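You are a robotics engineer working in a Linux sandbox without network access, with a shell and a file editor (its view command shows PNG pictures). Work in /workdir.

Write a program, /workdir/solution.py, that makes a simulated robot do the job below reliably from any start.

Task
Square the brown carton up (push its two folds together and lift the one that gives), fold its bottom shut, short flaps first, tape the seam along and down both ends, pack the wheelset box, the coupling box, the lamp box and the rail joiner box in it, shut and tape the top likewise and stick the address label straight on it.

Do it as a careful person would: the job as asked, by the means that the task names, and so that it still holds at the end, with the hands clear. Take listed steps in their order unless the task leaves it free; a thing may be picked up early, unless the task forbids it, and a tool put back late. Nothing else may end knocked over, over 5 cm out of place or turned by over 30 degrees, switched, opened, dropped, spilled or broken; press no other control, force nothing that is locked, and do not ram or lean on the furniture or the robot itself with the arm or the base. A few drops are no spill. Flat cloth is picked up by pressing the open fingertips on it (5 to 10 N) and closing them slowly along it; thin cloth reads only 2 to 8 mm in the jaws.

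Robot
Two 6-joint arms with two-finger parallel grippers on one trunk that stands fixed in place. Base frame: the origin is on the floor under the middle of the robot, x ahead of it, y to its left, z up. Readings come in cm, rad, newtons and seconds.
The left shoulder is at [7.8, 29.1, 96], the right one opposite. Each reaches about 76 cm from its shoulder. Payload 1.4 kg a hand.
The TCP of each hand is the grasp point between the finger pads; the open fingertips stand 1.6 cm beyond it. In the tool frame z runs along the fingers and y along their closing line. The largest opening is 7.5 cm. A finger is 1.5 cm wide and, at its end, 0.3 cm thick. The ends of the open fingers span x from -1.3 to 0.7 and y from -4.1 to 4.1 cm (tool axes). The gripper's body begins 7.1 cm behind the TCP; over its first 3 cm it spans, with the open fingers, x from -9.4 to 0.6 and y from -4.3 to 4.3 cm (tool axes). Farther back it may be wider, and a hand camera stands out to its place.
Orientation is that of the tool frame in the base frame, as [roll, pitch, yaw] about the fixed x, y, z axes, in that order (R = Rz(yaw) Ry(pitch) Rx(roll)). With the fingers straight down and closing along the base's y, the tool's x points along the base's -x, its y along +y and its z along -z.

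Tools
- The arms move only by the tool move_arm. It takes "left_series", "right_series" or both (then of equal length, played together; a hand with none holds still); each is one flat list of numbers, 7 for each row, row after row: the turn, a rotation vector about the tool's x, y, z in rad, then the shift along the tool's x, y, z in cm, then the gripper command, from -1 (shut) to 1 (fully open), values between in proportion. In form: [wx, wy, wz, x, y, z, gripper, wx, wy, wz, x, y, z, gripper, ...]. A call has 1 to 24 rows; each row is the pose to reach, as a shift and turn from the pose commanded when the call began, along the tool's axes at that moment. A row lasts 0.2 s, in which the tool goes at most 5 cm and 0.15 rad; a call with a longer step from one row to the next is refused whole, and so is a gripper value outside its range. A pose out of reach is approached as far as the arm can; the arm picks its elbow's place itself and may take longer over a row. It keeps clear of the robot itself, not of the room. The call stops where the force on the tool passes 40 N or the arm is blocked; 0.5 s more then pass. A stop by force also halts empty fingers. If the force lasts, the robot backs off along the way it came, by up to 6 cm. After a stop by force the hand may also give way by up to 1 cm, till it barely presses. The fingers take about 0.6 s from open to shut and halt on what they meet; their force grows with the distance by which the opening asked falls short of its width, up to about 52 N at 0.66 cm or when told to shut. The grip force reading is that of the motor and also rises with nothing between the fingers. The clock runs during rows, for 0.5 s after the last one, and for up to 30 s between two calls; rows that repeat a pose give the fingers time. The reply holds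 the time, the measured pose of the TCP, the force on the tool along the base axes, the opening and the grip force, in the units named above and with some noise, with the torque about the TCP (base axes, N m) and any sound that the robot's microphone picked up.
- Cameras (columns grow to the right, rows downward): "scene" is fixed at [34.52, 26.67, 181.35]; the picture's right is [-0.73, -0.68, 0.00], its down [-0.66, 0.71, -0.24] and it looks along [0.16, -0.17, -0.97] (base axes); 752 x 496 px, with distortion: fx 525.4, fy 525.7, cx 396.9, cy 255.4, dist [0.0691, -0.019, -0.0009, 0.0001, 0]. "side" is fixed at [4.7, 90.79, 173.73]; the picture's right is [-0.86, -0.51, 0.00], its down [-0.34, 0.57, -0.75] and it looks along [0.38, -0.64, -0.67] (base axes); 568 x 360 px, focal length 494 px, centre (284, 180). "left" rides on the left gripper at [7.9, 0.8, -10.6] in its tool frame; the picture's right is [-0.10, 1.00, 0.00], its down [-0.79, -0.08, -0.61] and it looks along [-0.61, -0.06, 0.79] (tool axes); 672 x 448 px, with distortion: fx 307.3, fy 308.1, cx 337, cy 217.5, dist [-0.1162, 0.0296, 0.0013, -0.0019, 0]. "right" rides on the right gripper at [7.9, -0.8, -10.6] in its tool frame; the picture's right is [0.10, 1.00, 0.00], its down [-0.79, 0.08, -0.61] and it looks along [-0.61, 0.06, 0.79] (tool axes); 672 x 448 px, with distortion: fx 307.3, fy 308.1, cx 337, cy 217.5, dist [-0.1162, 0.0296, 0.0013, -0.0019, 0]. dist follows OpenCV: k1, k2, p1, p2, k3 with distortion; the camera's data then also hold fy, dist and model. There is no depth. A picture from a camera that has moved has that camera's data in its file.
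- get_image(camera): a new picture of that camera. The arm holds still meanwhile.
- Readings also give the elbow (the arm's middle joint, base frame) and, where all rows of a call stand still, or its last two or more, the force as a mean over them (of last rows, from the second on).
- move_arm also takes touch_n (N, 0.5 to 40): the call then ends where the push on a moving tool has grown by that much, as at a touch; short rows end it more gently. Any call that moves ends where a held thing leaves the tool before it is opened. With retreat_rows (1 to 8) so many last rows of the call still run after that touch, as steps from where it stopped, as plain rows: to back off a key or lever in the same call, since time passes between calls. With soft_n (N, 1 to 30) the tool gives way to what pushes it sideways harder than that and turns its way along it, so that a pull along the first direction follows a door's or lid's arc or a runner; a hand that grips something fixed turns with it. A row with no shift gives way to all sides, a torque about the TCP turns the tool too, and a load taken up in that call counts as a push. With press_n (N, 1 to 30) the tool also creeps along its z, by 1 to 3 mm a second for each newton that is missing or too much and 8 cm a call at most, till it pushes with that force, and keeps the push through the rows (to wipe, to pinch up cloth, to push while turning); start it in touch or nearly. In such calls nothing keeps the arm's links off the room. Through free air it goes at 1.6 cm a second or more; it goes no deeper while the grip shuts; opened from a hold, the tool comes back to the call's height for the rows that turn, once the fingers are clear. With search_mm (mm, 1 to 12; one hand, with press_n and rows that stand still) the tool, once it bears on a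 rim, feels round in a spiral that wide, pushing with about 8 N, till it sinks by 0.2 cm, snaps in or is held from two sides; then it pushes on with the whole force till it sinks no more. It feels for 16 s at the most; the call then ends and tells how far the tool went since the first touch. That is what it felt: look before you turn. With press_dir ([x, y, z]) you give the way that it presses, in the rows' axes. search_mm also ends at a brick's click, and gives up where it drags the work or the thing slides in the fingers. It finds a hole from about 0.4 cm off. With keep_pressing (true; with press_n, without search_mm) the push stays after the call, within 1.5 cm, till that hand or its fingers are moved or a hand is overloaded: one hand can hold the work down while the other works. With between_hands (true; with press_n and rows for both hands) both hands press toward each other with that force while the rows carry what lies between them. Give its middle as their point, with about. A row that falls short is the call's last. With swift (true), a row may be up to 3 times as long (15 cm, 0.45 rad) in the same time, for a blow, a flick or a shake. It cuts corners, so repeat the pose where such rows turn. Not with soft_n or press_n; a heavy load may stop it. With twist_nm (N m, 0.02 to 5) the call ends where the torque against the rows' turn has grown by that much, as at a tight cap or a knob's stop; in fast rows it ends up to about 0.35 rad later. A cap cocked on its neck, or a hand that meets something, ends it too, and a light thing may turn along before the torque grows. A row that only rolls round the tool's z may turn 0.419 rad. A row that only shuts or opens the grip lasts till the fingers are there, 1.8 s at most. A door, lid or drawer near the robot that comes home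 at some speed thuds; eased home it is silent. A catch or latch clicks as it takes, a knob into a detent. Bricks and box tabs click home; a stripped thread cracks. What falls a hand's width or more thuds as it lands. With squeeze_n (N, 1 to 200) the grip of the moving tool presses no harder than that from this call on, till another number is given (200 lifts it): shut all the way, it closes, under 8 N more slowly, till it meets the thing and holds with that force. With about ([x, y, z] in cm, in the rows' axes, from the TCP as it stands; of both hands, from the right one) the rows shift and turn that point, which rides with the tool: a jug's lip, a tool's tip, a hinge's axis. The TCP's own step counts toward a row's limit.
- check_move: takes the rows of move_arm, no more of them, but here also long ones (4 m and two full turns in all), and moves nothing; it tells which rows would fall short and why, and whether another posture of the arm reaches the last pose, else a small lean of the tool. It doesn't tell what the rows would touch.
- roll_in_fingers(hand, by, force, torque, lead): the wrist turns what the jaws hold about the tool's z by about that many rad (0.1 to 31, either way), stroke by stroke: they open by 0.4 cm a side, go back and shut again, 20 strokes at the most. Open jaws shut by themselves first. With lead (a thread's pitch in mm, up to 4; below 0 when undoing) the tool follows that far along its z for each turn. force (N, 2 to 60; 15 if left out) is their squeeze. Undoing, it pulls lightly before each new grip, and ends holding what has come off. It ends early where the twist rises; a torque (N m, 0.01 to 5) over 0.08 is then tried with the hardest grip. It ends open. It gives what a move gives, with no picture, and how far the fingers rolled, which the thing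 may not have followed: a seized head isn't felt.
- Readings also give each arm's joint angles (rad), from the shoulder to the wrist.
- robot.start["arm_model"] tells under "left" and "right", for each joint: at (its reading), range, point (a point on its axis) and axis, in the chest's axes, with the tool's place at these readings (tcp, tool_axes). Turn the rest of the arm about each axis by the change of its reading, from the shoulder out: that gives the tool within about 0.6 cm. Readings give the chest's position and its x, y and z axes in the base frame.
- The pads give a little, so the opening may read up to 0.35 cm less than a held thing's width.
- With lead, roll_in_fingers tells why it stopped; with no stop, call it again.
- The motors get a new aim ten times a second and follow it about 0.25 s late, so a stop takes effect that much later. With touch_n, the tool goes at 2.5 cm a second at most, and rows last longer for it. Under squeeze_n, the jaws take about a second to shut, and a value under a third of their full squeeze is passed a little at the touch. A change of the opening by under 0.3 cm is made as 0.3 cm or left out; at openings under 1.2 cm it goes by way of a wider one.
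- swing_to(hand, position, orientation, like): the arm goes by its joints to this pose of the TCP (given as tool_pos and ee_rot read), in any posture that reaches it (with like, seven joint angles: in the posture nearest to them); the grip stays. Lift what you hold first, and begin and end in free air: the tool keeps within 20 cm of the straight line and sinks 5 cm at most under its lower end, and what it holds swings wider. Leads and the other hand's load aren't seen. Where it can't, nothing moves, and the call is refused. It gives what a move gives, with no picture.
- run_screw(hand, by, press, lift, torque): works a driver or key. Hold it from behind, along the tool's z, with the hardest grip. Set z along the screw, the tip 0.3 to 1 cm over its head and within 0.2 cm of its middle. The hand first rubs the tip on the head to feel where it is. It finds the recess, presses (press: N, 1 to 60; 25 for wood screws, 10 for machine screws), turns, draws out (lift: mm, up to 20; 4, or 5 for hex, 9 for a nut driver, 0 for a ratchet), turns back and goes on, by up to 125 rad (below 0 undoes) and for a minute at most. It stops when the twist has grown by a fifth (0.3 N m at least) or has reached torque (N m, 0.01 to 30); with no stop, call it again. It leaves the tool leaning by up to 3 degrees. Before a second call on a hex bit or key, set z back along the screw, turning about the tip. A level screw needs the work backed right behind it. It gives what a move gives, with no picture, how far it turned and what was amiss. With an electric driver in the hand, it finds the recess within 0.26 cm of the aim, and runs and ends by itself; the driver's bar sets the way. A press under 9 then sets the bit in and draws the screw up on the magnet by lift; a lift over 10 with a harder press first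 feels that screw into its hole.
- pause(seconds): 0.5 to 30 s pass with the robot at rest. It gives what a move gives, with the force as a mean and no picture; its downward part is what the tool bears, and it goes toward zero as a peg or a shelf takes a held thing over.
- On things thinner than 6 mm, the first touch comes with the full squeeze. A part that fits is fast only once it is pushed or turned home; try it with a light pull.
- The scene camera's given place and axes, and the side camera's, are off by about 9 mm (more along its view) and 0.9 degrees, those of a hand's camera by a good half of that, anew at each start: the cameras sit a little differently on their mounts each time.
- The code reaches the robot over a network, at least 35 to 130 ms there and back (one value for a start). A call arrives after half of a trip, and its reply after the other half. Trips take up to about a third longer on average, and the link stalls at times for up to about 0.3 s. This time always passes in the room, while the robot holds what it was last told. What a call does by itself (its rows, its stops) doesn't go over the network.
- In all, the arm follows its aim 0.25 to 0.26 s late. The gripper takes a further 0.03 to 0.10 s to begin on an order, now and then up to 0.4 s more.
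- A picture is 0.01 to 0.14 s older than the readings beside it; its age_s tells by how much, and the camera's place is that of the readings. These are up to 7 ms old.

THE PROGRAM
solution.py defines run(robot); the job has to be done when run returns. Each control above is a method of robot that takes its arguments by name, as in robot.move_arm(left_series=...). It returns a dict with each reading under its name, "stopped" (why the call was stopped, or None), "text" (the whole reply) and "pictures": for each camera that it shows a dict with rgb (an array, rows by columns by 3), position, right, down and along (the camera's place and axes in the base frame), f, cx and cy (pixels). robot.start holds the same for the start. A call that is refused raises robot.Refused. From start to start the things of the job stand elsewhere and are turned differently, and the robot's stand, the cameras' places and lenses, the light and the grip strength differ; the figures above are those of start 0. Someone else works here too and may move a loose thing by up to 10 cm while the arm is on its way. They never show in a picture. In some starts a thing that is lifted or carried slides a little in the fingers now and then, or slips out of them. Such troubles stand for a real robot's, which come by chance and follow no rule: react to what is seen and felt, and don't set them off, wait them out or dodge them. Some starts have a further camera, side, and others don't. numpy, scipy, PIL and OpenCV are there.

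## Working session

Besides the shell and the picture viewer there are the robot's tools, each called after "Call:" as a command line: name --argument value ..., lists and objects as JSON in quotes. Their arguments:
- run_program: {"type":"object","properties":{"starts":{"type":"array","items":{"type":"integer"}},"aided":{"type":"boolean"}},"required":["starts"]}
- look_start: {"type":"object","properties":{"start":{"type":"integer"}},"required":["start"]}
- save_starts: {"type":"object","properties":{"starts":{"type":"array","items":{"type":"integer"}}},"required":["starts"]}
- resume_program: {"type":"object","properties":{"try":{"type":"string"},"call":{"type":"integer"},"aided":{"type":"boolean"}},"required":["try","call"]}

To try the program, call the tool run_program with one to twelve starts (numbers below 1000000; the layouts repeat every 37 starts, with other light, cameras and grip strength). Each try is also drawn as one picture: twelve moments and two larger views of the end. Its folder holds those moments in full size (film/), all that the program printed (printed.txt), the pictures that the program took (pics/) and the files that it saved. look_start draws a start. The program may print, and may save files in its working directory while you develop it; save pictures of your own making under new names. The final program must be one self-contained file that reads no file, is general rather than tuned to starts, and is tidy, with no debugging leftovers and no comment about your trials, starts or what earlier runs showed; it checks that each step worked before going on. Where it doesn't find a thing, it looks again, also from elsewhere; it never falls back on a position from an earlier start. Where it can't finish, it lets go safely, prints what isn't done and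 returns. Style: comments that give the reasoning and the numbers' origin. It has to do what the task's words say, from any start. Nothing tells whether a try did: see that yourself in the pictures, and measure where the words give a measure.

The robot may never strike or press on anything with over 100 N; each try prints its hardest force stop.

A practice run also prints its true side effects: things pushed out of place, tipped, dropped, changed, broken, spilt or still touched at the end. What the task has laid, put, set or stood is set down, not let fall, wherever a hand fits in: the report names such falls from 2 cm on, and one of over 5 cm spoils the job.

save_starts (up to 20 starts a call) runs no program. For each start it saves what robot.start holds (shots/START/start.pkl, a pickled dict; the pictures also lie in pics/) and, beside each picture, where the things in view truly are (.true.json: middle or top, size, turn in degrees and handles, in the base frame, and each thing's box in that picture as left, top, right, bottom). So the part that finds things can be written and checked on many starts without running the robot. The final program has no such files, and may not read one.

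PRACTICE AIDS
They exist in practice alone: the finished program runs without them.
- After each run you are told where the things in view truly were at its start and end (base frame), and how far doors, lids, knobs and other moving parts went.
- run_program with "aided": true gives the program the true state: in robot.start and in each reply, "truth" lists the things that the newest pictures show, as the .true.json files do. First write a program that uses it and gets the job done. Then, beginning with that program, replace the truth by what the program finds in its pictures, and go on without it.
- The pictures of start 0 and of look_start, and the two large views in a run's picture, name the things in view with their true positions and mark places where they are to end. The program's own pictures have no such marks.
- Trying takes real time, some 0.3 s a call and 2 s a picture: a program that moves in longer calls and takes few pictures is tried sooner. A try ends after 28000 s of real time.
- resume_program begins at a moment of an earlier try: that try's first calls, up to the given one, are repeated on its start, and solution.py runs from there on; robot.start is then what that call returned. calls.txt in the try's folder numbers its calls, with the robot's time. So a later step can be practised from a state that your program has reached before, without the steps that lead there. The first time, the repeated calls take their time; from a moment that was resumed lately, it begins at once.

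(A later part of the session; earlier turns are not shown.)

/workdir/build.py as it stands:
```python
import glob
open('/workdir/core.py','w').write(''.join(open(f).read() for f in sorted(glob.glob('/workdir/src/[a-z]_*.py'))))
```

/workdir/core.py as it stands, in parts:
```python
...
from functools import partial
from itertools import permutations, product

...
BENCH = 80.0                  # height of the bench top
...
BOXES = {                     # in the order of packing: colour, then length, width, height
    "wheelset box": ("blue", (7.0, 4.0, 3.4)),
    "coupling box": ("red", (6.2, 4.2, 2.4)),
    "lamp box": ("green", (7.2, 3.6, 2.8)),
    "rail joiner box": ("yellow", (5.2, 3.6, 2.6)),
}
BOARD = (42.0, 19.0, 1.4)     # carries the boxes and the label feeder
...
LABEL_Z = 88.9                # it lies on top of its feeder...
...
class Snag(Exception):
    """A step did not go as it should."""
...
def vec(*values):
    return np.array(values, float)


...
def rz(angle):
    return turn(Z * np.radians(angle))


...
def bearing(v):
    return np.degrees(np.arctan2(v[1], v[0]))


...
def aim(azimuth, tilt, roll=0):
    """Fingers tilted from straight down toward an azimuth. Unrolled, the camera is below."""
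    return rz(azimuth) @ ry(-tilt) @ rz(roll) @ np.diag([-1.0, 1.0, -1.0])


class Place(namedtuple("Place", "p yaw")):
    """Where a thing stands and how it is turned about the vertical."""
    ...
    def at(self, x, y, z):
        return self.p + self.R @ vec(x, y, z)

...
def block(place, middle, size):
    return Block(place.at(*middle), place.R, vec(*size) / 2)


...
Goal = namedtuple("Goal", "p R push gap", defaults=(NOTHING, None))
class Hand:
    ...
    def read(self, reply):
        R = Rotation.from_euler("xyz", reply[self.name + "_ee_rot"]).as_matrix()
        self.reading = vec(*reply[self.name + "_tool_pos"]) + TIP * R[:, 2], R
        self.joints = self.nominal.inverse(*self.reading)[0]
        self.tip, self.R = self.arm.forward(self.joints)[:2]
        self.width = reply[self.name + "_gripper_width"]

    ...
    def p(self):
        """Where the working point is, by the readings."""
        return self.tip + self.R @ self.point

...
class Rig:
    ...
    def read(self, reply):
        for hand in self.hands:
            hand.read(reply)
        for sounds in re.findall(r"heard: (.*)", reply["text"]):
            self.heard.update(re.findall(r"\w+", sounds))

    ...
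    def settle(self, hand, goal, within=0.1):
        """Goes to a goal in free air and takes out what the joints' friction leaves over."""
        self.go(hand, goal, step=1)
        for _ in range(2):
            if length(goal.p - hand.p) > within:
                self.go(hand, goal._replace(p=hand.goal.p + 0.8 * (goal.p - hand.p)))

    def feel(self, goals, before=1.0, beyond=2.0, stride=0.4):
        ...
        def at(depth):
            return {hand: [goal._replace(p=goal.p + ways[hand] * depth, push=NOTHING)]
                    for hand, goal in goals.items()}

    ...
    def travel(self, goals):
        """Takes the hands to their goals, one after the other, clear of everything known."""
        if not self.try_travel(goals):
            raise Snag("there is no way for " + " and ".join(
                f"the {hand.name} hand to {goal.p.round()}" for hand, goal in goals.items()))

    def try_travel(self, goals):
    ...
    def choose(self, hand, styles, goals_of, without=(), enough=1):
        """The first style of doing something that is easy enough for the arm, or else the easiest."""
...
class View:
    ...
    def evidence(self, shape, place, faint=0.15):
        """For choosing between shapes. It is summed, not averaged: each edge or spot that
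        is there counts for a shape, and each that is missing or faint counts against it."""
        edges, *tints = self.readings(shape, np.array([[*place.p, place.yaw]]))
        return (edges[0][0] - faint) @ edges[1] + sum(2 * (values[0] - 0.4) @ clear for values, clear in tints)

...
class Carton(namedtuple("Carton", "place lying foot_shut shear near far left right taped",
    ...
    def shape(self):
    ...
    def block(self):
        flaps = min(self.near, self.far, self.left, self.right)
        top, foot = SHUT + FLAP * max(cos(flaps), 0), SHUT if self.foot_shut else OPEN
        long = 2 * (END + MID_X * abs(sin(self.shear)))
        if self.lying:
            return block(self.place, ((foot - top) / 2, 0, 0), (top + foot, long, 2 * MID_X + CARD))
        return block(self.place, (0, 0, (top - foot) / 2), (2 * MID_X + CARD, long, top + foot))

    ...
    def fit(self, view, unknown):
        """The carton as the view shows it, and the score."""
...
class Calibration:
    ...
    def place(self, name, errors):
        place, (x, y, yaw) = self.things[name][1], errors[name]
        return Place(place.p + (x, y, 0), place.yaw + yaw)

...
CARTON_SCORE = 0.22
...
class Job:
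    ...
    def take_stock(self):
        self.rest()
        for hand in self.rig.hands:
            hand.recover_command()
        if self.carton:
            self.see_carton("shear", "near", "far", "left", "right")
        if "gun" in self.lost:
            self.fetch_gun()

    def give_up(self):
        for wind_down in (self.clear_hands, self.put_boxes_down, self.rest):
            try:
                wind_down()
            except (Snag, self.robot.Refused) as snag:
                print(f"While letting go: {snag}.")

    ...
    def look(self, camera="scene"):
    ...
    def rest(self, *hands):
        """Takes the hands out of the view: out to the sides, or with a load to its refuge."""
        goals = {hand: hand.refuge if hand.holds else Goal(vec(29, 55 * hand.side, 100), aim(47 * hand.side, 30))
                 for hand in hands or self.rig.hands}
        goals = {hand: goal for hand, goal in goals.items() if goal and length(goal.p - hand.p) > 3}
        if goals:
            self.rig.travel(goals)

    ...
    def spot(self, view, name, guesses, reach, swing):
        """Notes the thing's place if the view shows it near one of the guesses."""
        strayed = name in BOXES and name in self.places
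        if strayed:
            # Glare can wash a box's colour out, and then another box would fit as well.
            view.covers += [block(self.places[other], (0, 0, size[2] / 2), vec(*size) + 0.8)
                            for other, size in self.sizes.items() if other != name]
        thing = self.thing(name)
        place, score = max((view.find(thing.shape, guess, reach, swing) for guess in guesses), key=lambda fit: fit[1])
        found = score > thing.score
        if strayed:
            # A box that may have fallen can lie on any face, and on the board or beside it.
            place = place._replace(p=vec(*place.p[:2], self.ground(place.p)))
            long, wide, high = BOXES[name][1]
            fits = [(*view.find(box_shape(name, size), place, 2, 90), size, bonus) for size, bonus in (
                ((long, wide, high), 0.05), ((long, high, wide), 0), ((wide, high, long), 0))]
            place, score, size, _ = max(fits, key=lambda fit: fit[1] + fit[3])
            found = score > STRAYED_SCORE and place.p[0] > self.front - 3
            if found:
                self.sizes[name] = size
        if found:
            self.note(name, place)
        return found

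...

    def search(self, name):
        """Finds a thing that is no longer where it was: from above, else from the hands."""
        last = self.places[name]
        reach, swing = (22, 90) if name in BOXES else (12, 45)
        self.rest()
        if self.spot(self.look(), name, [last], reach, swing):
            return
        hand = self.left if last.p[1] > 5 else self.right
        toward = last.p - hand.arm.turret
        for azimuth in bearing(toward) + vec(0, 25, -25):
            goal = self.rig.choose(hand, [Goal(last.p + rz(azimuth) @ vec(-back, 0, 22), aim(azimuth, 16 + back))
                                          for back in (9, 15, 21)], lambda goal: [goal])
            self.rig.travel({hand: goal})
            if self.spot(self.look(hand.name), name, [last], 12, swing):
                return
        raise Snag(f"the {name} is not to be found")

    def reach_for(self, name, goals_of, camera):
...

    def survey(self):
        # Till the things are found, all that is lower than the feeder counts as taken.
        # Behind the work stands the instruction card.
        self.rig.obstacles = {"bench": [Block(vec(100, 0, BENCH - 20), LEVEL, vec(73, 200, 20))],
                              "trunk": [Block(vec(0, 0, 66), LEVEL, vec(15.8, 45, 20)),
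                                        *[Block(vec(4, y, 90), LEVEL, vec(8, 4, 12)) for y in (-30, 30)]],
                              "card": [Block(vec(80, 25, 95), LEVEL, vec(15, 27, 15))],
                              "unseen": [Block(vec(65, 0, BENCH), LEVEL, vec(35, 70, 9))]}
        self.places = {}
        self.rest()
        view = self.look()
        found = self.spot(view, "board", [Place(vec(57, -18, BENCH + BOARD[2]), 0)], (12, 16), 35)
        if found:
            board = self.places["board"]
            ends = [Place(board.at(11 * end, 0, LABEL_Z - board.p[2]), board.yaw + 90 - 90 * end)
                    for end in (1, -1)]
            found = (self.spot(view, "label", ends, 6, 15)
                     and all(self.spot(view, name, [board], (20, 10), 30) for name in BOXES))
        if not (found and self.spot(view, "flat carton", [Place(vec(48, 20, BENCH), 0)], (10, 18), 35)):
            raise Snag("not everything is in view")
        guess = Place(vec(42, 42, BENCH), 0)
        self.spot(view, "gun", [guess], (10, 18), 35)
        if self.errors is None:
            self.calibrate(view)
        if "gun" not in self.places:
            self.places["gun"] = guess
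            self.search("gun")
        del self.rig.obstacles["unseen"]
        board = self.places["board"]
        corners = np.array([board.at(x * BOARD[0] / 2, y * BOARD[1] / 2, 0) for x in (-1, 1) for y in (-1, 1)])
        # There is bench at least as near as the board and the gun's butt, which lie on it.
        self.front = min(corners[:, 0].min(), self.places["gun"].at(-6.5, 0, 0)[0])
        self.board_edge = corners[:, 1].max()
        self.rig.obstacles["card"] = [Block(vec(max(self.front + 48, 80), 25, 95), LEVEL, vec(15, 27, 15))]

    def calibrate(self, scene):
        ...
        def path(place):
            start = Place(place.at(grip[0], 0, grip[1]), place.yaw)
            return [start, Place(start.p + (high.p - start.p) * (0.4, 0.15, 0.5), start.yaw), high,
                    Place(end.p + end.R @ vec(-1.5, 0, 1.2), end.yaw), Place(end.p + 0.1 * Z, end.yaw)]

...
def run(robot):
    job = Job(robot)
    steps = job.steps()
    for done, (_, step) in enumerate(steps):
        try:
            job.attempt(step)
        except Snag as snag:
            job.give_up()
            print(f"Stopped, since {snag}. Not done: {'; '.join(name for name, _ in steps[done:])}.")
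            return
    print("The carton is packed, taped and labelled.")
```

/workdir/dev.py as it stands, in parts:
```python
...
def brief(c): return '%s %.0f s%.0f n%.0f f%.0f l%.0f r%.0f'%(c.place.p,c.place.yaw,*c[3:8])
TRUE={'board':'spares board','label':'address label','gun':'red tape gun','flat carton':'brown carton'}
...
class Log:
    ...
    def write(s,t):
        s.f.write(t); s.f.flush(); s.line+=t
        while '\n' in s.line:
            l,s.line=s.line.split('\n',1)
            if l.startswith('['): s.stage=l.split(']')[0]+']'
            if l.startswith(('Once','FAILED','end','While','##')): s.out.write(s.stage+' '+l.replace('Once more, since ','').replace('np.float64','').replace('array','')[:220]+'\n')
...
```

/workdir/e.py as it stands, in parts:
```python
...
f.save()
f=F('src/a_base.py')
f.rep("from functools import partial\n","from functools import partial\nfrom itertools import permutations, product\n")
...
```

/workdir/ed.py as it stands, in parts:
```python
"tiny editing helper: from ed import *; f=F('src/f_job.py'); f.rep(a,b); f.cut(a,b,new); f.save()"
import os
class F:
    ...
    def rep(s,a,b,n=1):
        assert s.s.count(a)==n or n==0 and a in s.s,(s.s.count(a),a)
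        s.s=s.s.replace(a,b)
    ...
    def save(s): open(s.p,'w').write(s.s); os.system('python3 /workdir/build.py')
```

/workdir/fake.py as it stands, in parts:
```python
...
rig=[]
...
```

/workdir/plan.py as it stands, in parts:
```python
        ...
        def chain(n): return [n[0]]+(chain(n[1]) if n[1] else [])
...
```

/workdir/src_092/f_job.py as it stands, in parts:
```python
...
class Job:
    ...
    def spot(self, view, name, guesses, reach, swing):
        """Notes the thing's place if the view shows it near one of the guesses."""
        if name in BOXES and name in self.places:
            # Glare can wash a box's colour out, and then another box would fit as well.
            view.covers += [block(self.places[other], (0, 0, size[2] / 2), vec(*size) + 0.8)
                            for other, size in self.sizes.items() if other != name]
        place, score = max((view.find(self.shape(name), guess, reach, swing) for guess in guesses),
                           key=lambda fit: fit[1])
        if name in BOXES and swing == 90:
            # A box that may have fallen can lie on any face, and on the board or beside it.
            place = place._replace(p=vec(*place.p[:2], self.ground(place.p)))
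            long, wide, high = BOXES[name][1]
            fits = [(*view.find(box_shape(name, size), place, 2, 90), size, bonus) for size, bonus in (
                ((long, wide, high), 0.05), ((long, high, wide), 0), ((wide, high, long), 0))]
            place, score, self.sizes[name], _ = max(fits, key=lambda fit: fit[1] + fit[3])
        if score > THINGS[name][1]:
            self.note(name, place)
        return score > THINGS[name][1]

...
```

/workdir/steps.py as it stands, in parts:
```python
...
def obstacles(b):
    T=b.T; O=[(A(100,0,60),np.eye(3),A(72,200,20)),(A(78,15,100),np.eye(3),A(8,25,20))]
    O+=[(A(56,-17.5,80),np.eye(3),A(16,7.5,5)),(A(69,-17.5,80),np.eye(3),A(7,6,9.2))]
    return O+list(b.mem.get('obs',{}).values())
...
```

```bash
cd /workdir && for d in runs/09[4-8]_*; do awk '/^\[1\]/{exit} /gun \[|calibrated/{printf "%s | ", $0} END{print ""}' $d/log.txt | sed 's/  */ /g; s/calibrated.*zeros[^|]*/CAL /' | sed "s|^|${d#runs/} |"; done 2>/dev/null | cut -c1-110; grep -n -B3 -A3 "not to be" runs/096_start3/log.txt | head -30; sed -n 150,200p dev.py
```

```text
094_start0  gun [46.2 44.8] 0 err [-0.9 -2. ] | CAL | 
094_start11  gun [42.3 35.7] 1 err [ 0.7 -0.1] | CAL | 
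094_start2  gun [41.4 40.7] 7 err [-0.6 -0. ] | CAL | 
094_start23  gun [42.9 47. ] 8 err [ 0.1 -1.2] | CAL | 
094_start26  gun [43.7 31.6] -2 err [ 0.1 -2. ] | CAL | 
094_start27  gun [42.2 45.8] 1 err [-0.3 0.5] | CAL | 
094_start3  gun [41.6 55.4] -2 err [-0.5 3.4] | CAL | 
094_start32  gun [37.6 37.6] 0 err [1. 1.8] | CAL | 
094_start33  gun [40.4 45.3] 1 err [-1.2 -0.5] | CAL | 
094_start36  gun [41.5 45.4] 1 err [-0.1 -0.4] | CAL | 
094_start4  gun [47.2 37.5] -11 err [ 0.5 -1.4] | CAL | 
094_start9  gun [40.2 48.4] -2 err [-1.3 -0.7] | CAL | 
095_start3 
096_start0  gun [46.2 44.8] 0 err [-0.9 -2. ] | CAL | 
096_start1  gun [36.4 43.6] 0 err [-0.2 2.8] | CAL | 
096_start21  gun [49.3 53.6] 7 err [0.8 0.4] | CAL | 
096_start3  gun [41.6 55.4] -2 err [-0.5 3.4] | CAL | 
096_start32  gun [37.6 37.6] 0 err [1. 1.8] | CAL | 
096_start33  gun [40.4 45.3] 1 err [-1.2 -0.5] | CAL | 
096_start36  gun [41.5 45.4] 1 err [-0.1 -0.4] | CAL | 
096_start5  gun [36.9 35.5] 1 err [-0.1 0.8] | CAL | 
096_start6  gun [43. 41.5] 8 err [1. 3.9] | CAL | 
096_start7  gun [45.1 41.5] -3 err [-1.3 0.8] | CAL | 
097_start3  gun [41.6 55.4] -2 err [-0.5 3.4] | CAL | 
097_start5  gun [36.9 35.5] 1 err [-0.1 0.8] | CAL | 
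097_start82  gun [45.6 42.6] -5 err [-1.1 1. ] | CAL | 
097_start84  gun [50.1 50.1] -9 err [ 2. -0.4] | CAL | 
097_start86  gun [47.8 36.2] 2 err [ 1.6 -0.2] | CAL | 
097_start87  gun [41.4 46.3] -9 err [-1.1 -0.4] | CAL | 
097_start88  gun [43.6 49.2] -7 err [1.3 1.3] | CAL | 
097_start89  gun [40. 39.3] 4 err [-1.5 -3.4] | CAL | 
097_start90  gun [42. 43.7] 9 err [-0.7 -0.2] | CAL | 
097_start91  gun [40.4 40.4] -6 err [-1. 0.3] | CAL | 
098_start102  gun [48.2 46. ] 1 err [ 1.7 -0.5] | CAL | 
098_start103  gun [43.2 42.3] -8 err [1.1 1.4] | CAL | 
098_start104  gun [36.8 43.9] -8 err [-0.9 -1.7] | CAL | 
098_start3  gun [41.6 55.4] -2 err [-0.5 3.4] | CAL | 
098_start92  gun [40.2 45.5] 6 err [-2.3 -2.1] | CAL | 
098_start93  gun [49.7 46.4] 2 err [ 0.5 -1.2] | CAL | 
098_start94  gun [41.9 35.8] 4 err [0.1 2. ] | CAL | 
098_start96  gun [41.5 43.7] -4 err [ 0.1 -1.5] | CAL | 
098_start98  gun [35.7 31.1] 0 err [-0.9 0.3] | CAL | 
098_start99  gun [46.2 29.6] 0 err [-0.8 0.1] | CAL | 
48-Once more, since there is no way for the left hand to [ 29.  55. 100.] and the right hand to [44.  6. 92.].
49-   snag at call 387
50-    393 true [46.1 29.7 84.7] -14 s0 n1 f1 l-0 r0 tilt 0 | err [0.  0.2] 1 s-0 n+1 f-1 l+0 r+0
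51:Once more, since the coupling box is not to be found.
52-   snag at call 400
53-    406 true [46.1 29.7 84.7] -14 s0 n1 f1 l-0 r0 tilt 0 | err [0.1 0.2] -1 s-0 n+1 f-1 l+0 r+0
54:Once more, since the coupling box is not to be found.
55-   snag at call 413
56-    419 true [46.1 29.7 84.7] -14 s0 n1 f1 l-0 r0 tilt 0 | err [0.1 0.2] -1 s-0 n+1 f-1 l+0 r+0
57:Once more, since the coupling box is not to be found.
58-   snag at call 426
59-    432 true [46.1 29.7 84.7] -14 s0 n1 f1 l-0 r0 tilt 0 | err [0.1 0.2] -1 s-0 n+1 f-1 l+0 r+0
60:Once more, since the coupling box is not to be found.
61-   snag at call 439
62-    445 true [46.1 29.7 84.7] -14 s0 n1 f1 l-0 r0 tilt 0 | err [0.1 0.2] -1 s-0 n+1 f-1 l+0 r+0
63:FAILED at call 452 Snag('the coupling box is not to be found') ['attempt:1394']
64-   snag at call 452
65-Traceback (most recent call last):
66-  File "/workdir/core.py", line 1391, in attempt
--
75-    self.search(name)
76-    ~~~~~~~~~~~^^^^^^
77-  File "/workdir/core.py", line 1517, in search
78:    raise Snag(f"the {name} is not to be found")
79:core.Snag: the coupling box is not to be found
80-
81-The above exception was the direct cause of the following exception:
82-
--
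86-         ~~~~~~~~~~~^^^^^^
        if fr and traceback.extract_stack()[-2].name!='find_gun' and r[0] is not None:
            from t_rect import true_gun
            T=JOB[0].robot.fresh.get('red tape gun') or JOB[0].robot.T.get('red tape gun'); t=Pose(*true_gun(T))
            print('## %s %d: ev %.0f'%(f.__name__,JOB[0].robot.n,r[1]),att(r[0]),'| true',att(t),'off %.1f cm %.0f deg'%(length(t.at(GUN_MIDDLE)-r[0].at(GUN_MIDDLE)),np.degrees(length(rotvec(t.R.T@r[0].R)))))
        return r
    return g
JOB=[]
core.find_gun=_gun_note(core.find_gun)
```

```bash
cd /workdir && cp -r src src_098 && python3 - <<'E'
from ed import *
f=F('src/f_job.py')
f.rep('''    def search(self, name):
        """Finds a thing that is no longer where it was: from above, else from the hands."""
        last = self.places[name]
        reach, swing = (22, 90) if name in BOXES else (12, 45)
        self.rest()
        if self.spot(self.look(), name, [last], reach, swing):
            return
        hand = self.left if last.p[1] > 5 else self.right
        toward = last.p - hand.arm.turret
        for azimuth in bearing(toward) + vec(0, 25, -25):
            goal = self.rig.choose(hand, [Goal(last.p + rz(azimuth) @ vec(-back, 0, 22), aim(azimuth, 16 + back))
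                                          for back in (9, 15, 21)], lambda goal: [goal])
            self.rig.travel({hand: goal})
            if self.spot(self.look(hand.name), name, [last], 12, swing):
                return
        raise Snag(f"the {name} is not to be found")
''','''    def hand_views(self, point):
        """Pictures of a point from the nearer hand, each from another side."""
        hand = self.left if point[1] > 5 else self.right
        for azimuth in bearing(point - hand.arm.turret) + vec(0, 25, -25):
            goal = self.rig.choose(hand, [Goal(point + rz(azimuth) @ vec(-back, 0, 22), aim(azimuth, 16 + back))
                                          for back in (9, 15, 21)], lambda goal: [goal])
            if self.rig.try_travel({hand: goal}):
                yield self.look(hand.name)

    def look_for(self, name, guesses, reach, swing):
        """From above, else from a hand, whose picture takes in less of the bench."""
        self.rest()
        closer = self.hand_views(np.mean([guess.p for guess in guesses], 0))
        if not (self.spot(self.look(), name, guesses, reach, swing)
                or any(self.spot(view, name, guesses, np.minimum(reach, (12, 16)), swing) for view in closer)):
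            raise Snag(f"the {name} is not to be found")

    def search(self, name):
        """Finds a thing that may no longer be where it was."""
        self.look_for(name, [self.places[name]], *(22, 90) if name in BOXES else (12, 45))
''')
f.rep('''        for _ in range(2):
            self.rest()
            view = self.look()
            carton, score = max(''','''        self.rest()
        for view in chain((self.look() for _ in range(2)), self.hand_views(self.carton.place.p)):
            carton, score = max(''')
f.rep('''    def survey(self):
''','''    def whereabouts(self):
        """Each thing, where to begin looking for it, and how far off and turned it may be.
        The feeder and the boxes stand on the board, the feeder at either end."""
        yield "board", [Place(vec(57, -18, BENCH + BOARD[2]), 0)], (12, 16), 35
        board = self.places.get("board")
        if board:
            yield "label", [Place(board.at(11 * end, 0, LABEL_Z - board.p[2]), board.yaw + 90 - 90 * end)
                            for end in (1, -1)], 6, 15
            for name in BOXES:
                yield name, [board], (20, 10), 30
        yield "flat carton", [Place(vec(48, 20, BENCH), 0)], (10, 18), 35
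        yield "gun", [Place(vec(42, 42, BENCH), 0)], (10, 18), 35

    def survey(self):
''')
a=f.s.index('        found = self.spot(view, "board"'); b=f.s.index('        del self.rig.obstacles["unseen"]')
f.rep(f.s[a:b],'''        if sum(self.spot(view, *thing) for thing in self.whereabouts()) < 2:
            raise Snag("too little is in view to calibrate by")
        if self.errors is None:
            self.calibrate(view)
        for name, *where in self.whereabouts():
            if name not in self.places:
                self.look_for(name, *where)
''')
f.rep('''        except Snag as snag:
            job.give_up()
            print(f"Stopped, since {snag}. Not done''','''        except Exception as trouble:   # whatever it is, the hands have to let go safely
            job.give_up()
            print(f"Stopped, since {trouble}. Not done''')
f.save()
f=F('src/a_base.py'); f.rep('import permutations, product','import chain, permutations, product'); f.save()
E
cat ed.py; python3 build.py; python3 -c "import core"; grep -n "except" core.py; cat fake.py | head -80
```

```text
"tiny editing helper: from ed import *; f=F('src/f_job.py'); f.rep(a,b); f.cut(a,b,new); f.save()"
import os
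class F:
    def __init__(s,p='src/f_job.py'): s.p='/workdir/'+p; s.s=open(s.p).read()
    def rep(s,a,b,n=1):
        assert s.s.count(a)==n or n==0 and a in s.s,(s.s.count(a),a)
        s.s=s.s.replace(a,b)
    def cut(s,a,b,new):
        assert s.s.count(a)==1,(s.s.count(a),a)
        i=s.s.index(a); j=s.s.index(b,i+1); s.s=s.s[:i]+new+s.s[j:]
    def save(s): open(s.p,'w').write(s.s); os.system('python3 /workdir/build.py')
1392:            except (Snag, self.robot.Refused) as snag:
1438:            except (Snag, self.robot.Refused) as snag:
2711:        except Exception as trouble:   # whatever it is, the hands have to let go safely
"""Dry run: ideal arms, truth for sight, no contacts. Finds reach and route troubles."""
import glob, json, sys, time, core, util, traceback, warnings; warnings.simplefilter("ignore")
from core import *
np.set_printoptions(precision=1,suppress=True,linewidth=200)
class Fake:
    def __init__(s,st): s.start=st; s.r=dict(st); s.n=0; s.rows=0; s.worst=s.body=s.arms=(9,)
    def pause(s,seconds): return s.r
    def move_arm(s,**kw):
        s.n+=1; r=s.r; r['text']='heard: rip, rip, rip, rip, rip, snap'; r['stopped']=None
        who=[f.name for f in traceback.extract_stack() if f.name not in('send','move','go','move_arm','<module>','shift')][-1]
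        for h,side in(('left',1),('right',-1)):
            if h+'_series' not in kw: continue
            rows=np.reshape(kw[h+'_series'],(-1,7)); p0=vec(*r[h+'_tool_pos']); R0=Rotation.from_euler('xyz',r[h+'_ee_rot']).as_matrix(); s.rows+=len(rows)
            assert length(np.diff(rows[:,3:6],axis=0,prepend=0)).max()<5
            for w in rows:
                p,R=p0+R0@w[3:6],R0@turn(w[:3]); q,m=Arm(side).inverse(p+1.6*R[:,2],R)
                k=np.minimum(q-LOWEST,HIGHEST-q)
                s.worst=min(s.worst,(round(float(m),2),h[0],'D' if k.min()>m+1e-6 else 'J%d'%(k.argmin()+1),who))
                if rig:
                    hd=rig[0].left if side>0 else rig[0].right; mid,rad=Arm(side).bulk(q,3.75*(w[6]+1))
                    if 'trunk' in rig[0].obstacles: s.body=min(s.body,(round(float((distances(mid,rig[0].obstacles['trunk'])-rad[:,None]).min()),1),h[0],who))
            r[h+'_tool_pos']=p; r[h+'_ee_rot']=Rotation.from_matrix(R).as_euler('xyz'); r[h+'_gripper_width']=3.75*(w[6]+1)
        B=[Arm(sd).bulk(Arm(sd).inverse(vec(*r[h+'_tool_pos'])+1.6*(R:=Rotation.from_euler('xyz',r[h+'_ee_rot']).as_matrix())[:,2],R)[0],r[h+'_gripper_width']) for h,sd in(('left',1),('right',-1))]
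        s.arms=min(s.arms,(round(float((length(B[0][0][:,None]-B[1][0])-B[0][1][:,None]-B[1][1]).min()),1),who))
        return r
rig=[]
class Dry(Job):
    def look(s,camera='scene'): return View(s.robot.start['pictures']['scene'])
    def calibrate(s,scene):
        for poses in SHOWING: s.rig.travel({hand: Goal(vec(x, y, 93), aim(azimuth, 68, 90 * hand.side), gap=0) for hand, (x, y, azimuth) in zip(s.rig.hands, poses)})
        for poses in LOOKING: s.rig.travel({hand: Goal(vec(*pose[:3]), aim(*pose[3:]), gap=WIDE) for hand, pose in zip(s.rig.hands, poses)})
    def spot(s,view,name,guesses,reach,swing):
        if name in s.places: return True
        shape=s.thing(name).shape; p=max((view.find(shape,g,reach,swing) for g in guesses),key=lambda f:f[1])[0]
        T={t['name']:t for f in glob.glob(f'shots/{s.robot.no}/pics/*.true.json') for d in [json.load(open(f))] for t in (d['things'] if isinstance(d,dict) else d)}
        if not hasattr(s,'off'):
            q=view.find(s.thing('wheelset box').shape,p,(20,10),30)[0]; s.off=np.r_[(vec(*T['wheelset box']['centre'])-q.p)[:2],0]
        s.note(name,p._replace(p=p.p+s.off)); return True
    def search(s,name): s.rest()
    def see_label(s,seat,up=0): return seat
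    def gun_offset(s): return np.zeros(3),1
    def reach_for(s,name,goals_of,camera): s.rig.travel(goals_of(s.places[name])); s.what=name; return s.places[name]
    def see_carton(s,*a): s.rest()
    def approach(s,goals_of): s.rig.travel(goals_of(s.carton.place)); s.what='flap'; return s.carton.place
def feel(s,goals,**k): s.move({h:[g] for h,g in goals.items()}); return 0
Rig.feel=feel; g0=Rig.grip; c0=Rig.choose
def grip(s,hand,gap,**k):
    g0(s,hand,gap,**k)
    if gap==0: hand.width=BOXES[job.what][1][1] if job.what in BOXES else 2.2 if job.what=='gun' else .27
def why(s,hand,goals,without):
    out=[]
    for i,g in enumerate(goals):
        q,m=hand.joints_for(g); k=np.minimum(q-LOWEST,HIGHEST-q); out.append((np.degrees(m)/8,'%d:'%i+('D' if k.min()>m+1e-6 else 'J%d'%(k.argmin()+1))))
        mid,rad=hand.arm.bulk(q,hand.gap if goals[0].gap is None else goals[0].gap,hand.cargo)
        for n,b in s.obstacles.items():
            if n not in('bench',*without): d=(distances(mid,b)-rad[:,None]).min(1); out.append((d.min()/1.5,'%d:%s#%d'%(i,n[:6],d.argmin()-len(d))))
    return min(out)[1]
def choose(s,hand,styles,goals_of,without=(),enough=1):
    st=c0(s,hand,styles,goals_of,without,enough); e=s.ease(hand,goals_of(st),without)
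    if e<.5 and not any(f.name in('<lambda>','ease') for f in traceback.extract_stack()[-5:-1]): notes.append('%s:%s ease %.1f(%s)'%(traceback.extract_stack()[-2].name,hand.name[0],e,why(s,hand,goals_of(st),without)))
    return st
Carton.mended=lambda s,v:s; Rig.grip=grip; Rig.choose=choose
core.Hand.command_for=lambda s,goal:(goal.p-goal.R@s.point,goal.R)
def main(args):
  global job,notes
  for n in map(int,args):
      r=Fake(util.load(n)); r.no=n; job=Dry(r); t0=time.time(); notes=[]; rig[:]=[job.rig]
      for k,(name,step) in enumerate(job.steps()):
          r.worst=r.body=r.arms=(9,)
          try: step()
          except Snag as e: notes.append(f'FAIL {name}: {e} {[f.name+str(f.lineno) for f in traceback.extract_tb(e.__traceback__)[1:4]]}'); break
          if r.worst[0]<.03: notes.append(f'[{k}]{r.worst}')
          if r.body[0]<.5: notes.append(f'[{k}]body{r.body}')
          if r.arms[0]<2: notes.append(f'[{k}]arms{r.arms}')
      print(n,'calls',r.n,'rows',r.rows,'%.0fs'%(time.time()-t0),*notes,flush=True)
if __name__=='__main__': main(sys.argv[1:])
```

```bash
cd /workdir && cat > t_blind.py <<'E'
import dev, os, traceback
from dev import *
def nxt():
    p='/workdir/blind.cnt'; n=int(open(p).read()) if os.path.exists(p) else 0; open(p,'w').write(str(n+1)); return n
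class Blind(Dev):
    miss=()
    def look(s,camera='scene'):
        v=super().look(camera); v.cam=camera; return v
    def spot(s,view,name,*a):
        if view.cam=='scene' and name in s.miss: return False
        r=super().spot(view,name,*a)
        if view.cam!='scene' and name in s.miss:
            t=s.robot.T.get(TRUE.get(name,name)); p=t and (t['handles'][0] if name=='gun' else t['centre'])
            print('## hand',view.cam,name,r,r and t and ((s.places[name].p-p)[:2],round(s.places[name].yaw)))
        return r
def go(robot):
    Blind.miss=[('label','coupling box','lamp box','flat carton'),('board','gun'),('wheelset box','rail joiner box','label','gun'),('board','flat carton')][nxt()%3]
    dev.go(robot,Blind,until=1)
E
rm -f blind.cnt; cat > solution.py <<'E'
import sys; sys.path.insert(0,'/workdir')
import t_blind
def run(robot): t_blind.go(robot)
E
```

```text
(no output)
```

Call:
run_program --starts '[31,34,35]' --aided true

```text
start 31: the program ran to its end; ended at 74 s after 47 calls; force stops 0; side effects: none; picture: runs/099_start31/film.png
truly, at the start (base frame, cm): brown carton middle [48.0, 20.5, 80.2], turned -90.0 degrees; wheelset box middle [45.0, -12.7, 83.1], turned 0.0 degrees; brown carton inside top [44.0, 20.5, 87.6], turned -90.0 degrees; coupling box middle [44.9, -22.1, 82.6], turned 2.0 degrees; lamp box middle [55.3, -12.7, 82.8], turned -2.0 degrees; rail joiner box middle [55.0, -22.1, 82.7], turned -2.0 degrees; address label middle [67.0, -17.5, 88.9], turned -90.0 degrees; spares board middle [56.0, -17.5, 80.7], turned -90.0 degrees; brown carton back bottom flap middle [39.7, 6.0, 81.1], turned to 0.0 degrees (shut 90.0, open 0.0); brown carton right bottom flap middle [40.1, 2.7, 80.4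], turned to -0.0 degrees (shut 90.0, open 0.0); brown carton front bottom flap middle [39.7, 20.5, 80.2], turned to 0.0 degrees (shut 90.0, open 0.0); brown carton left bottom flap middle [40.1, 23.8, 80.8], turned to 0.0 degrees (shut 90.0, open 0.0); brown carton back wall middle [48.0, 6.0, 81.1], turned to 178.0 degrees (shut 90.0, open 0.0); label feeder middle [69.6, -17.5, 85.1], turned -90.0 degrees; brown carton right wall middle [48.0, 2.7, 80.4], turned to 2.0 degrees (shut 90.0, open 0.0); brown carton left wall middle [48.0, 23.8, 80.8], turned to 2.0 degrees (shut 90.0, open 0.0)
truly, at the end (base frame, cm): brown carton middle [48.0, 20.5, 80.2], turned -90.0 degrees; wheelset box middle [45.0, -12.7, 83.1], turned 0.0 degrees; brown carton inside top [44.0, 20.5, 87.6], turned -90.0 degrees; coupling box middle [44.9, -22.1, 82.6], turned 2.0 degrees; lamp box middle [55.3, -12.7, 82.8], turned -2.0 degrees; rail joiner box middle [55.0, -22.1, 82.7], turned -2.0 degrees; address label middle [67.0, -17.5, 88.9], turned -90.0 degrees; red tape gun middle [50.9, 42.5, 82.9], turned 0.0 degrees; brown carton left bottom flap middle [40.1, 23.8, 80.8], turned to 0.0 degrees (shut 90.0, open 0.0); brown carton front bottom flap middle [39.7, 20.5, 80.2], turned to 0.0 degrees (shut 90.0, open 0.0); brown carton left wall middle [48.0, 23.8, 80.8], turned to 2.0 degrees (shut 90.0, open 0.0)
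truly, parts that move: brown carton back bottom flap turns from 90 (shut) to 0 (open) degrees: 0 at the start, 0 to 0 on the way, 0 at the end; brown carton right bottom flap turns from 90 (shut) to 0 (open) degrees: -0 at the start, -0 to -0 on the way, -0 at the end; brown carton front bottom flap turns from 90 (shut) to 0 (open) degrees: 0 at the start, 0 to 0 on the way, 0 at the end; brown carton left bottom flap turns from 90 (shut) to 0 (open) degrees: 0 at the start, 0 to 0 on the way, 0 at the end; brown carton back wall turns from 90 (shut) to 0 (open) degrees: 178 at the start, 178 to 178 on the way, 178 at the end; brown carton right wall turns from 90 (shut) to 0 (open) degrees: 2 at the start, 2 to 2 on the way, 2 at the end; brown carton left wall turns from 90 (shut) to 0 (open) degrees: 2 at the start, 2 to 2 on the way, 2 at the end; brown carton right top flap turns from 90 (shut) to 0 (open) degrees: -0 at the start, -0 to -0 on the way, -0 at the end
[0] too little is in view to calibrate by.
[0] too little is in view to calibrate by.
[0] too little is in view to calibrate by.
[0] too little is in view to calibrate by.
[0] too little is in view to calibrate by.
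[0] too little is in view to calibrate by.
[0] FAILED at call 39 Snag('too little is in view to calibrate by') ['attempt:1394']
[0] end call 47 t 72.9 real 64 s

start 34: the program ran to its end; ended at 82 s after 45 calls; force stops 0; side effects: none; picture: runs/099_start34/film.png
truly, at the start (base frame, cm): brown carton middle [48.0, 20.5, 80.2], turned -90.0 degrees; wheelset box middle [45.0, -12.7, 83.1], turned 0.0 degrees; brown carton inside top [44.0, 20.5, 87.6], turned -90.0 degrees; coupling box middle [44.9, -22.1, 82.6], turned 2.0 degrees; lamp box middle [55.3, -12.7, 82.8], turned -2.0 degrees; rail joiner box middle [55.0, -22.1, 82.7], turned -2.0 degrees; address label middle [67.0, -17.5, 88.9], turned -90.0 degrees; brown carton front bottom flap middle [39.7, 20.5, 80.2], turned to 0.0 degrees (shut 90.0, open 0.0); brown carton left bottom flap middle [40.1, 23.8, 80.8], turned to 0.0 degrees (shut 90.0, open 0.0); brown carton back bottom flap middle [39.7, 6.0, 81.1], turned to 0.0 degrees (shut 90.0, open 0.0); brown carton right bottom flap middle [40.1, 2.7, 80.4], turned to -0.0 degrees (shut 90.0, open 0.0); brown carton left wall middle [48.0, 23.8, 80.8], turned to 2.0 degrees (shut 90.0, open 0.0); brown carton back wall middle [48.0, 6.0, 81.1], turned to 178.0 degrees (shut 90.0, open 0.0); brown carton right wall middle [48.0, 2.7, 80.4], turned to 2.0 degrees (shut 90.0, open 0.0); brown carton left top flap middle [55.9, 23.8, 80.8], turned to 0.0 degrees (shut 90.0, open 0.0); brown carton front top flap middle [56.3, 20.5, 80.2], turned to 0.0 degrees (shut 90.0, open 0.0)
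truly, at the end (base frame, cm): brown carton middle [48.0, 20.5, 80.2], turned -90.0 degrees; wheelset box middle [45.0, -12.7, 83.1], turned 0.0 degrees; brown carton inside top [44.0, 20.5, 87.6], turned -90.0 degrees; coupling box middle [44.9, -22.1, 82.6], turned 2.0 degrees; lamp box middle [55.3, -12.7, 82.8], turned -2.0 degrees; rail joiner box middle [55.0, -22.1, 82.7], turned -2.0 degrees; address label middle [67.0, -17.5, 88.9], turned -90.0 degrees; brown carton left bottom flap middle [40.1, 23.8, 80.8], turned to 0.0 degrees (shut 90.0, open 0.0); red tape gun middle [51.0, 42.5, 82.9], turned 0.0 degrees; brown carton front bottom flap middle [39.7, 20.5, 80.2], turned to 0.0 degrees (shut 90.0, open 0.0); brown carton left wall middle [48.0, 23.8, 80.8], turned to 2.0 degrees (shut 90.0, open 0.0); brown carton left top flap middle [55.9, 23.8, 80.8], turned to 0.0 degrees (shut 90.0, open 0.0); brown carton front top flap middle [56.3, 20.5, 80.2], turned to 0.0 degrees (shut 90.0, open 0.0); brown carton back bottom flap middle [39.7, 6.0, 81.1], turned to 0.0 degrees (shut 90.0, open 0.0); brown carton back wall middle [48.0, 6.0, 81.1], turned to 178.0 degrees (shut 90.0, open 0.0)
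truly, parts that move: brown carton front bottom flap turns from 90 (shut) to 0 (open) degrees: 0 at the start, 0 to 0 on the way, 0 at the end; brown carton left bottom flap turns from 90 (shut) to 0 (open) degrees: 0 at the start, 0 to 0 on the way, 0 at the end; brown carton back bottom flap turns from 90 (shut) to 0 (open) degrees: 0 at the start, 0 to 0 on the way, 0 at the end; brown carton right bottom flap turns from 90 (shut) to 0 (open) degrees: -0 at the start, -0 to -0 on the way, -0 at the end; brown carton left wall turns from 90 (shut) to 0 (open) degrees: 2 at the start, 2 to 2 on the way, 2 at the end; brown carton back wall turns from 90 (shut) to 0 (open) degrees: 178 at the start, 178 to 178 on the way, 178 at the end; brown carton right wall turns from 90 (shut) to 0 (open) degrees: 2 at the start, 2 to 2 on the way, 2 at the end; brown carton left top flap turns from 90 (shut) to 0 (open) degrees: 0 at the start, 0 to 0 on the way, 0 at the end
[0] ## hand right label True (([ 0.9, -0.5]), 1)
[0] ## hand right wheelset box True (([ 1.1, -0.7]), 1)
[0] ## hand right rail joiner box True (([ 1. , -0.3]), -2)
[0] ## hand left gun True (([0.1, 0.1]), 1)
[0] end call 45 t 81.7 real 75 s

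start 35: the program ran to its end; ended at 81 s after 45 calls; force stops 0; side effects: none; picture: runs/099_start35/film.png
truly, at the start (base frame, cm): brown carton middle [43.0, 15.5, 80.2], turned -90.0 degrees; wheelset box middle [40.0, -17.7, 83.1], turned 0.0 degrees; brown carton inside top [39.0, 15.5, 87.6], turned -90.0 degrees; coupling box middle [39.9, -27.1, 82.6], turned 2.0 degrees; lamp box middle [50.3, -17.7, 82.8], turned -2.0 degrees; rail joiner box middle [50.0, -27.1, 82.7], turned -2.0 degrees; address label middle [62.0, -22.5, 88.9], turned -90.0 degrees; brown carton front bottom flap middle [34.7, 15.5, 80.2], turned to 0.0 degrees (shut 90.0, open 0.0); brown carton left bottom flap middle [35.1, 18.8, 80.8], turned to 0.0 degrees (shut 90.0, open 0.0); brown carton back bottom flap middle [34.7, 1.0, 81.1], turned to 0.0 degrees (shut 90.0, open 0.0); brown carton right bottom flap middle [35.1, -2.3, 80.4], turned to -0.0 degrees (shut 90.0, open 0.0); brown carton left wall middle [43.0, 18.8, 80.8], turned to 2.0 degrees (shut 90.0, open 0.0); brown carton back wall middle [43.0, 1.0, 81.1], turned to 178.0 degrees (shut 90.0, open 0.0); brown carton right wall middle [43.0, -2.3, 80.4], turned to 2.0 degrees (shut 90.0, open 0.0); brown carton left top flap middle [50.9, 18.8, 80.8], turned to 0.0 degrees (shut 90.0, open 0.0); brown carton front top flap middle [51.3, 15.5, 80.2], turned to 0.0 degrees (shut 90.0, open 0.0)
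truly, at the end (base frame, cm): brown carton middle [43.0, 15.5, 80.2], turned -90.0 degrees; wheelset box middle [40.0, -17.7, 83.1], turned 0.0 degrees; brown carton inside top [39.0, 15.5, 87.6], turned -90.0 degrees; coupling box middle [39.9, -27.1, 82.6], turned 2.0 degrees; lamp box middle [50.3, -17.7, 82.8], turned -2.0 degrees; rail joiner box middle [50.0, -27.1, 82.7], turned -2.0 degrees; address label middle [62.0, -22.5, 88.9], turned -90.0 degrees; brown carton left bottom flap middle [35.1, 18.8, 80.8], turned to 0.0 degrees (shut 90.0, open 0.0); brown carton left wall middle [43.0, 18.8, 80.8], turned to 2.0 degrees (shut 90.0, open 0.0); brown carton front bottom flap middle [34.7, 15.5, 80.2], turned to 0.0 degrees (shut 90.0, open 0.0); brown carton left top flap middle [50.9, 18.8, 80.8], turned to 0.0 degrees (shut 90.0, open 0.0); brown carton front top flap middle [51.3, 15.5, 80.2], turned to 0.0 degrees (shut 90.0, open 0.0); red tape gun middle [46.0, 37.5, 82.9], turned 0.0 degrees; brown carton back bottom flap middle [34.7, 1.0, 81.1], turned to 0.0 degrees (shut 90.0, open 0.0); brown carton back wall middle [43.0, 1.0, 81.1], turned to 178.0 degrees (shut 90.0, open 0.0); brown carton back top flap middle [51.3, 1.0, 81.1], turned to 0.0 degrees (shut 90.0, open 0.0)
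truly, parts that move: brown carton front bottom flap turns from 90 (shut) to 0 (open) degrees: 0 at the start, 0 to 0 on the way, 0 at the end; brown carton left bottom flap turns from 90 (shut) to 0 (open) degrees: 0 at the start, 0 to 0 on the way, 0 at the end; brown carton back bottom flap turns from 90 (shut) to 0 (open) degrees: 0 at the start, 0 to 0 on the way, 0 at the end; brown carton right bottom flap turns from 90 (shut) to 0 (open) degrees: -0 at the start, -0 to -0 on the way, -0 at the end; brown carton left wall turns from 90 (shut) to 0 (open) degrees: 2 at the start, 2 to 2 on the way, 2 at the end; brown carton back wall turns from 90 (shut) to 0 (open) degrees: 178 at the start, 178 to 178 on the way, 178 at the end; brown carton right wall turns from 90 (shut) to 0 (open) degrees: 2 at the start, 2 to 2 on the way, 2 at the end; brown carton left top flap turns from 90 (shut) to 0 (open) degrees: 0 at the start, 0 to 0 on the way, 0 at the end
[0] ## hand right label True (([-0.3, -0.3]), -1)
[0] ## hand right coupling box True (([10.2, -0.2]), -2)
[0] ## hand right lamp box True (([-0. , -0.2]), -3)
[0] ## hand left flat carton True (([ 0.3, -0.1]), 0)
[0] end call 45 t 81.0 real 73 s
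```

```bash
cd /workdir && python3 - <<'E'
from ed import *
f=F('src/f_job.py')
f.rep('''        if sum(self.spot(view, *thing) for thing in self.whereabouts()) < 2:
            raise Snag("too little is in view to calibrate by")
''','''        for thing in self.whereabouts():
            self.spot(view, *thing)
        if not self.places:
            raise Snag("nothing is in view to calibrate by")
''')
f.rep('''        strayed = name in BOXES and name in self.places
        if strayed:
            # Glare can wash a box's colour out, and then another box would fit as well.
            view.covers += [block(self.places[other], (0, 0, size[2] / 2), vec(*size) + 0.8)
                            for other, size in self.sizes.items() if other != name]
''','''        if name in BOXES and self.errors:
            # Glare can wash a box's colour out, and then another box would fit as well.
            view.covers += [block(self.places[other], (0, 0, size[2] / 2), vec(*size) + 0.8)
                            for other, size in self.sizes.items() if other != name and other in self.places]
''')
f.rep('''        if strayed:
            # A box that may have fallen''','''        if name in BOXES and name in self.places:
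            # A box that may have fallen''')
f.save()
E
python3 - <<'E'
import re
s=open('/workdir/t_blind.py').read()
s=s.replace("[nxt()%3]","[nxt()%2]")
s=s[:s.index('def go')]+'''
class Blind2(Blind):
    "the carton is measured from the hand as well, for comparison only"
    def see_carton(s,*unknown):
        before,att=s.carton,list(s.attitudes)
        super().see_carton(*unknown)
        if s.stage in s.seen: return
        s.seen.add(s.stage); ref=s.carton
        if any(h.holds for h in s.rig.hands): return
        for view in s.hand_views(before.place.p):
            c,score=max((g.fit(view,unknown) for g in (before,*att)),key=lambda fit:view.evidence(fit[0].shape(),fit[0].place))
            ok=score>CARTON_SCORE*(2 if c.shape().spots else 1)
            print('## hv',view.cam,'%.2f'%score,ok,brief(c),'| ref',brief(ref))
            if ok: break
        s.rest()
def go(robot):
    k=nxt()
    Blind.miss=[('coupling box','lamp box'),('board',)][k%2]; Blind2.seen=set()
    dev.go(robot,Blind2 if k==0 else Blind,until=None if k==0 else 1)
'''
open('/workdir/t_blind.py','w').write(s)
E
rm -f blind.cnt; grep -n "strayed" core.py
```

```text
(no output)
```

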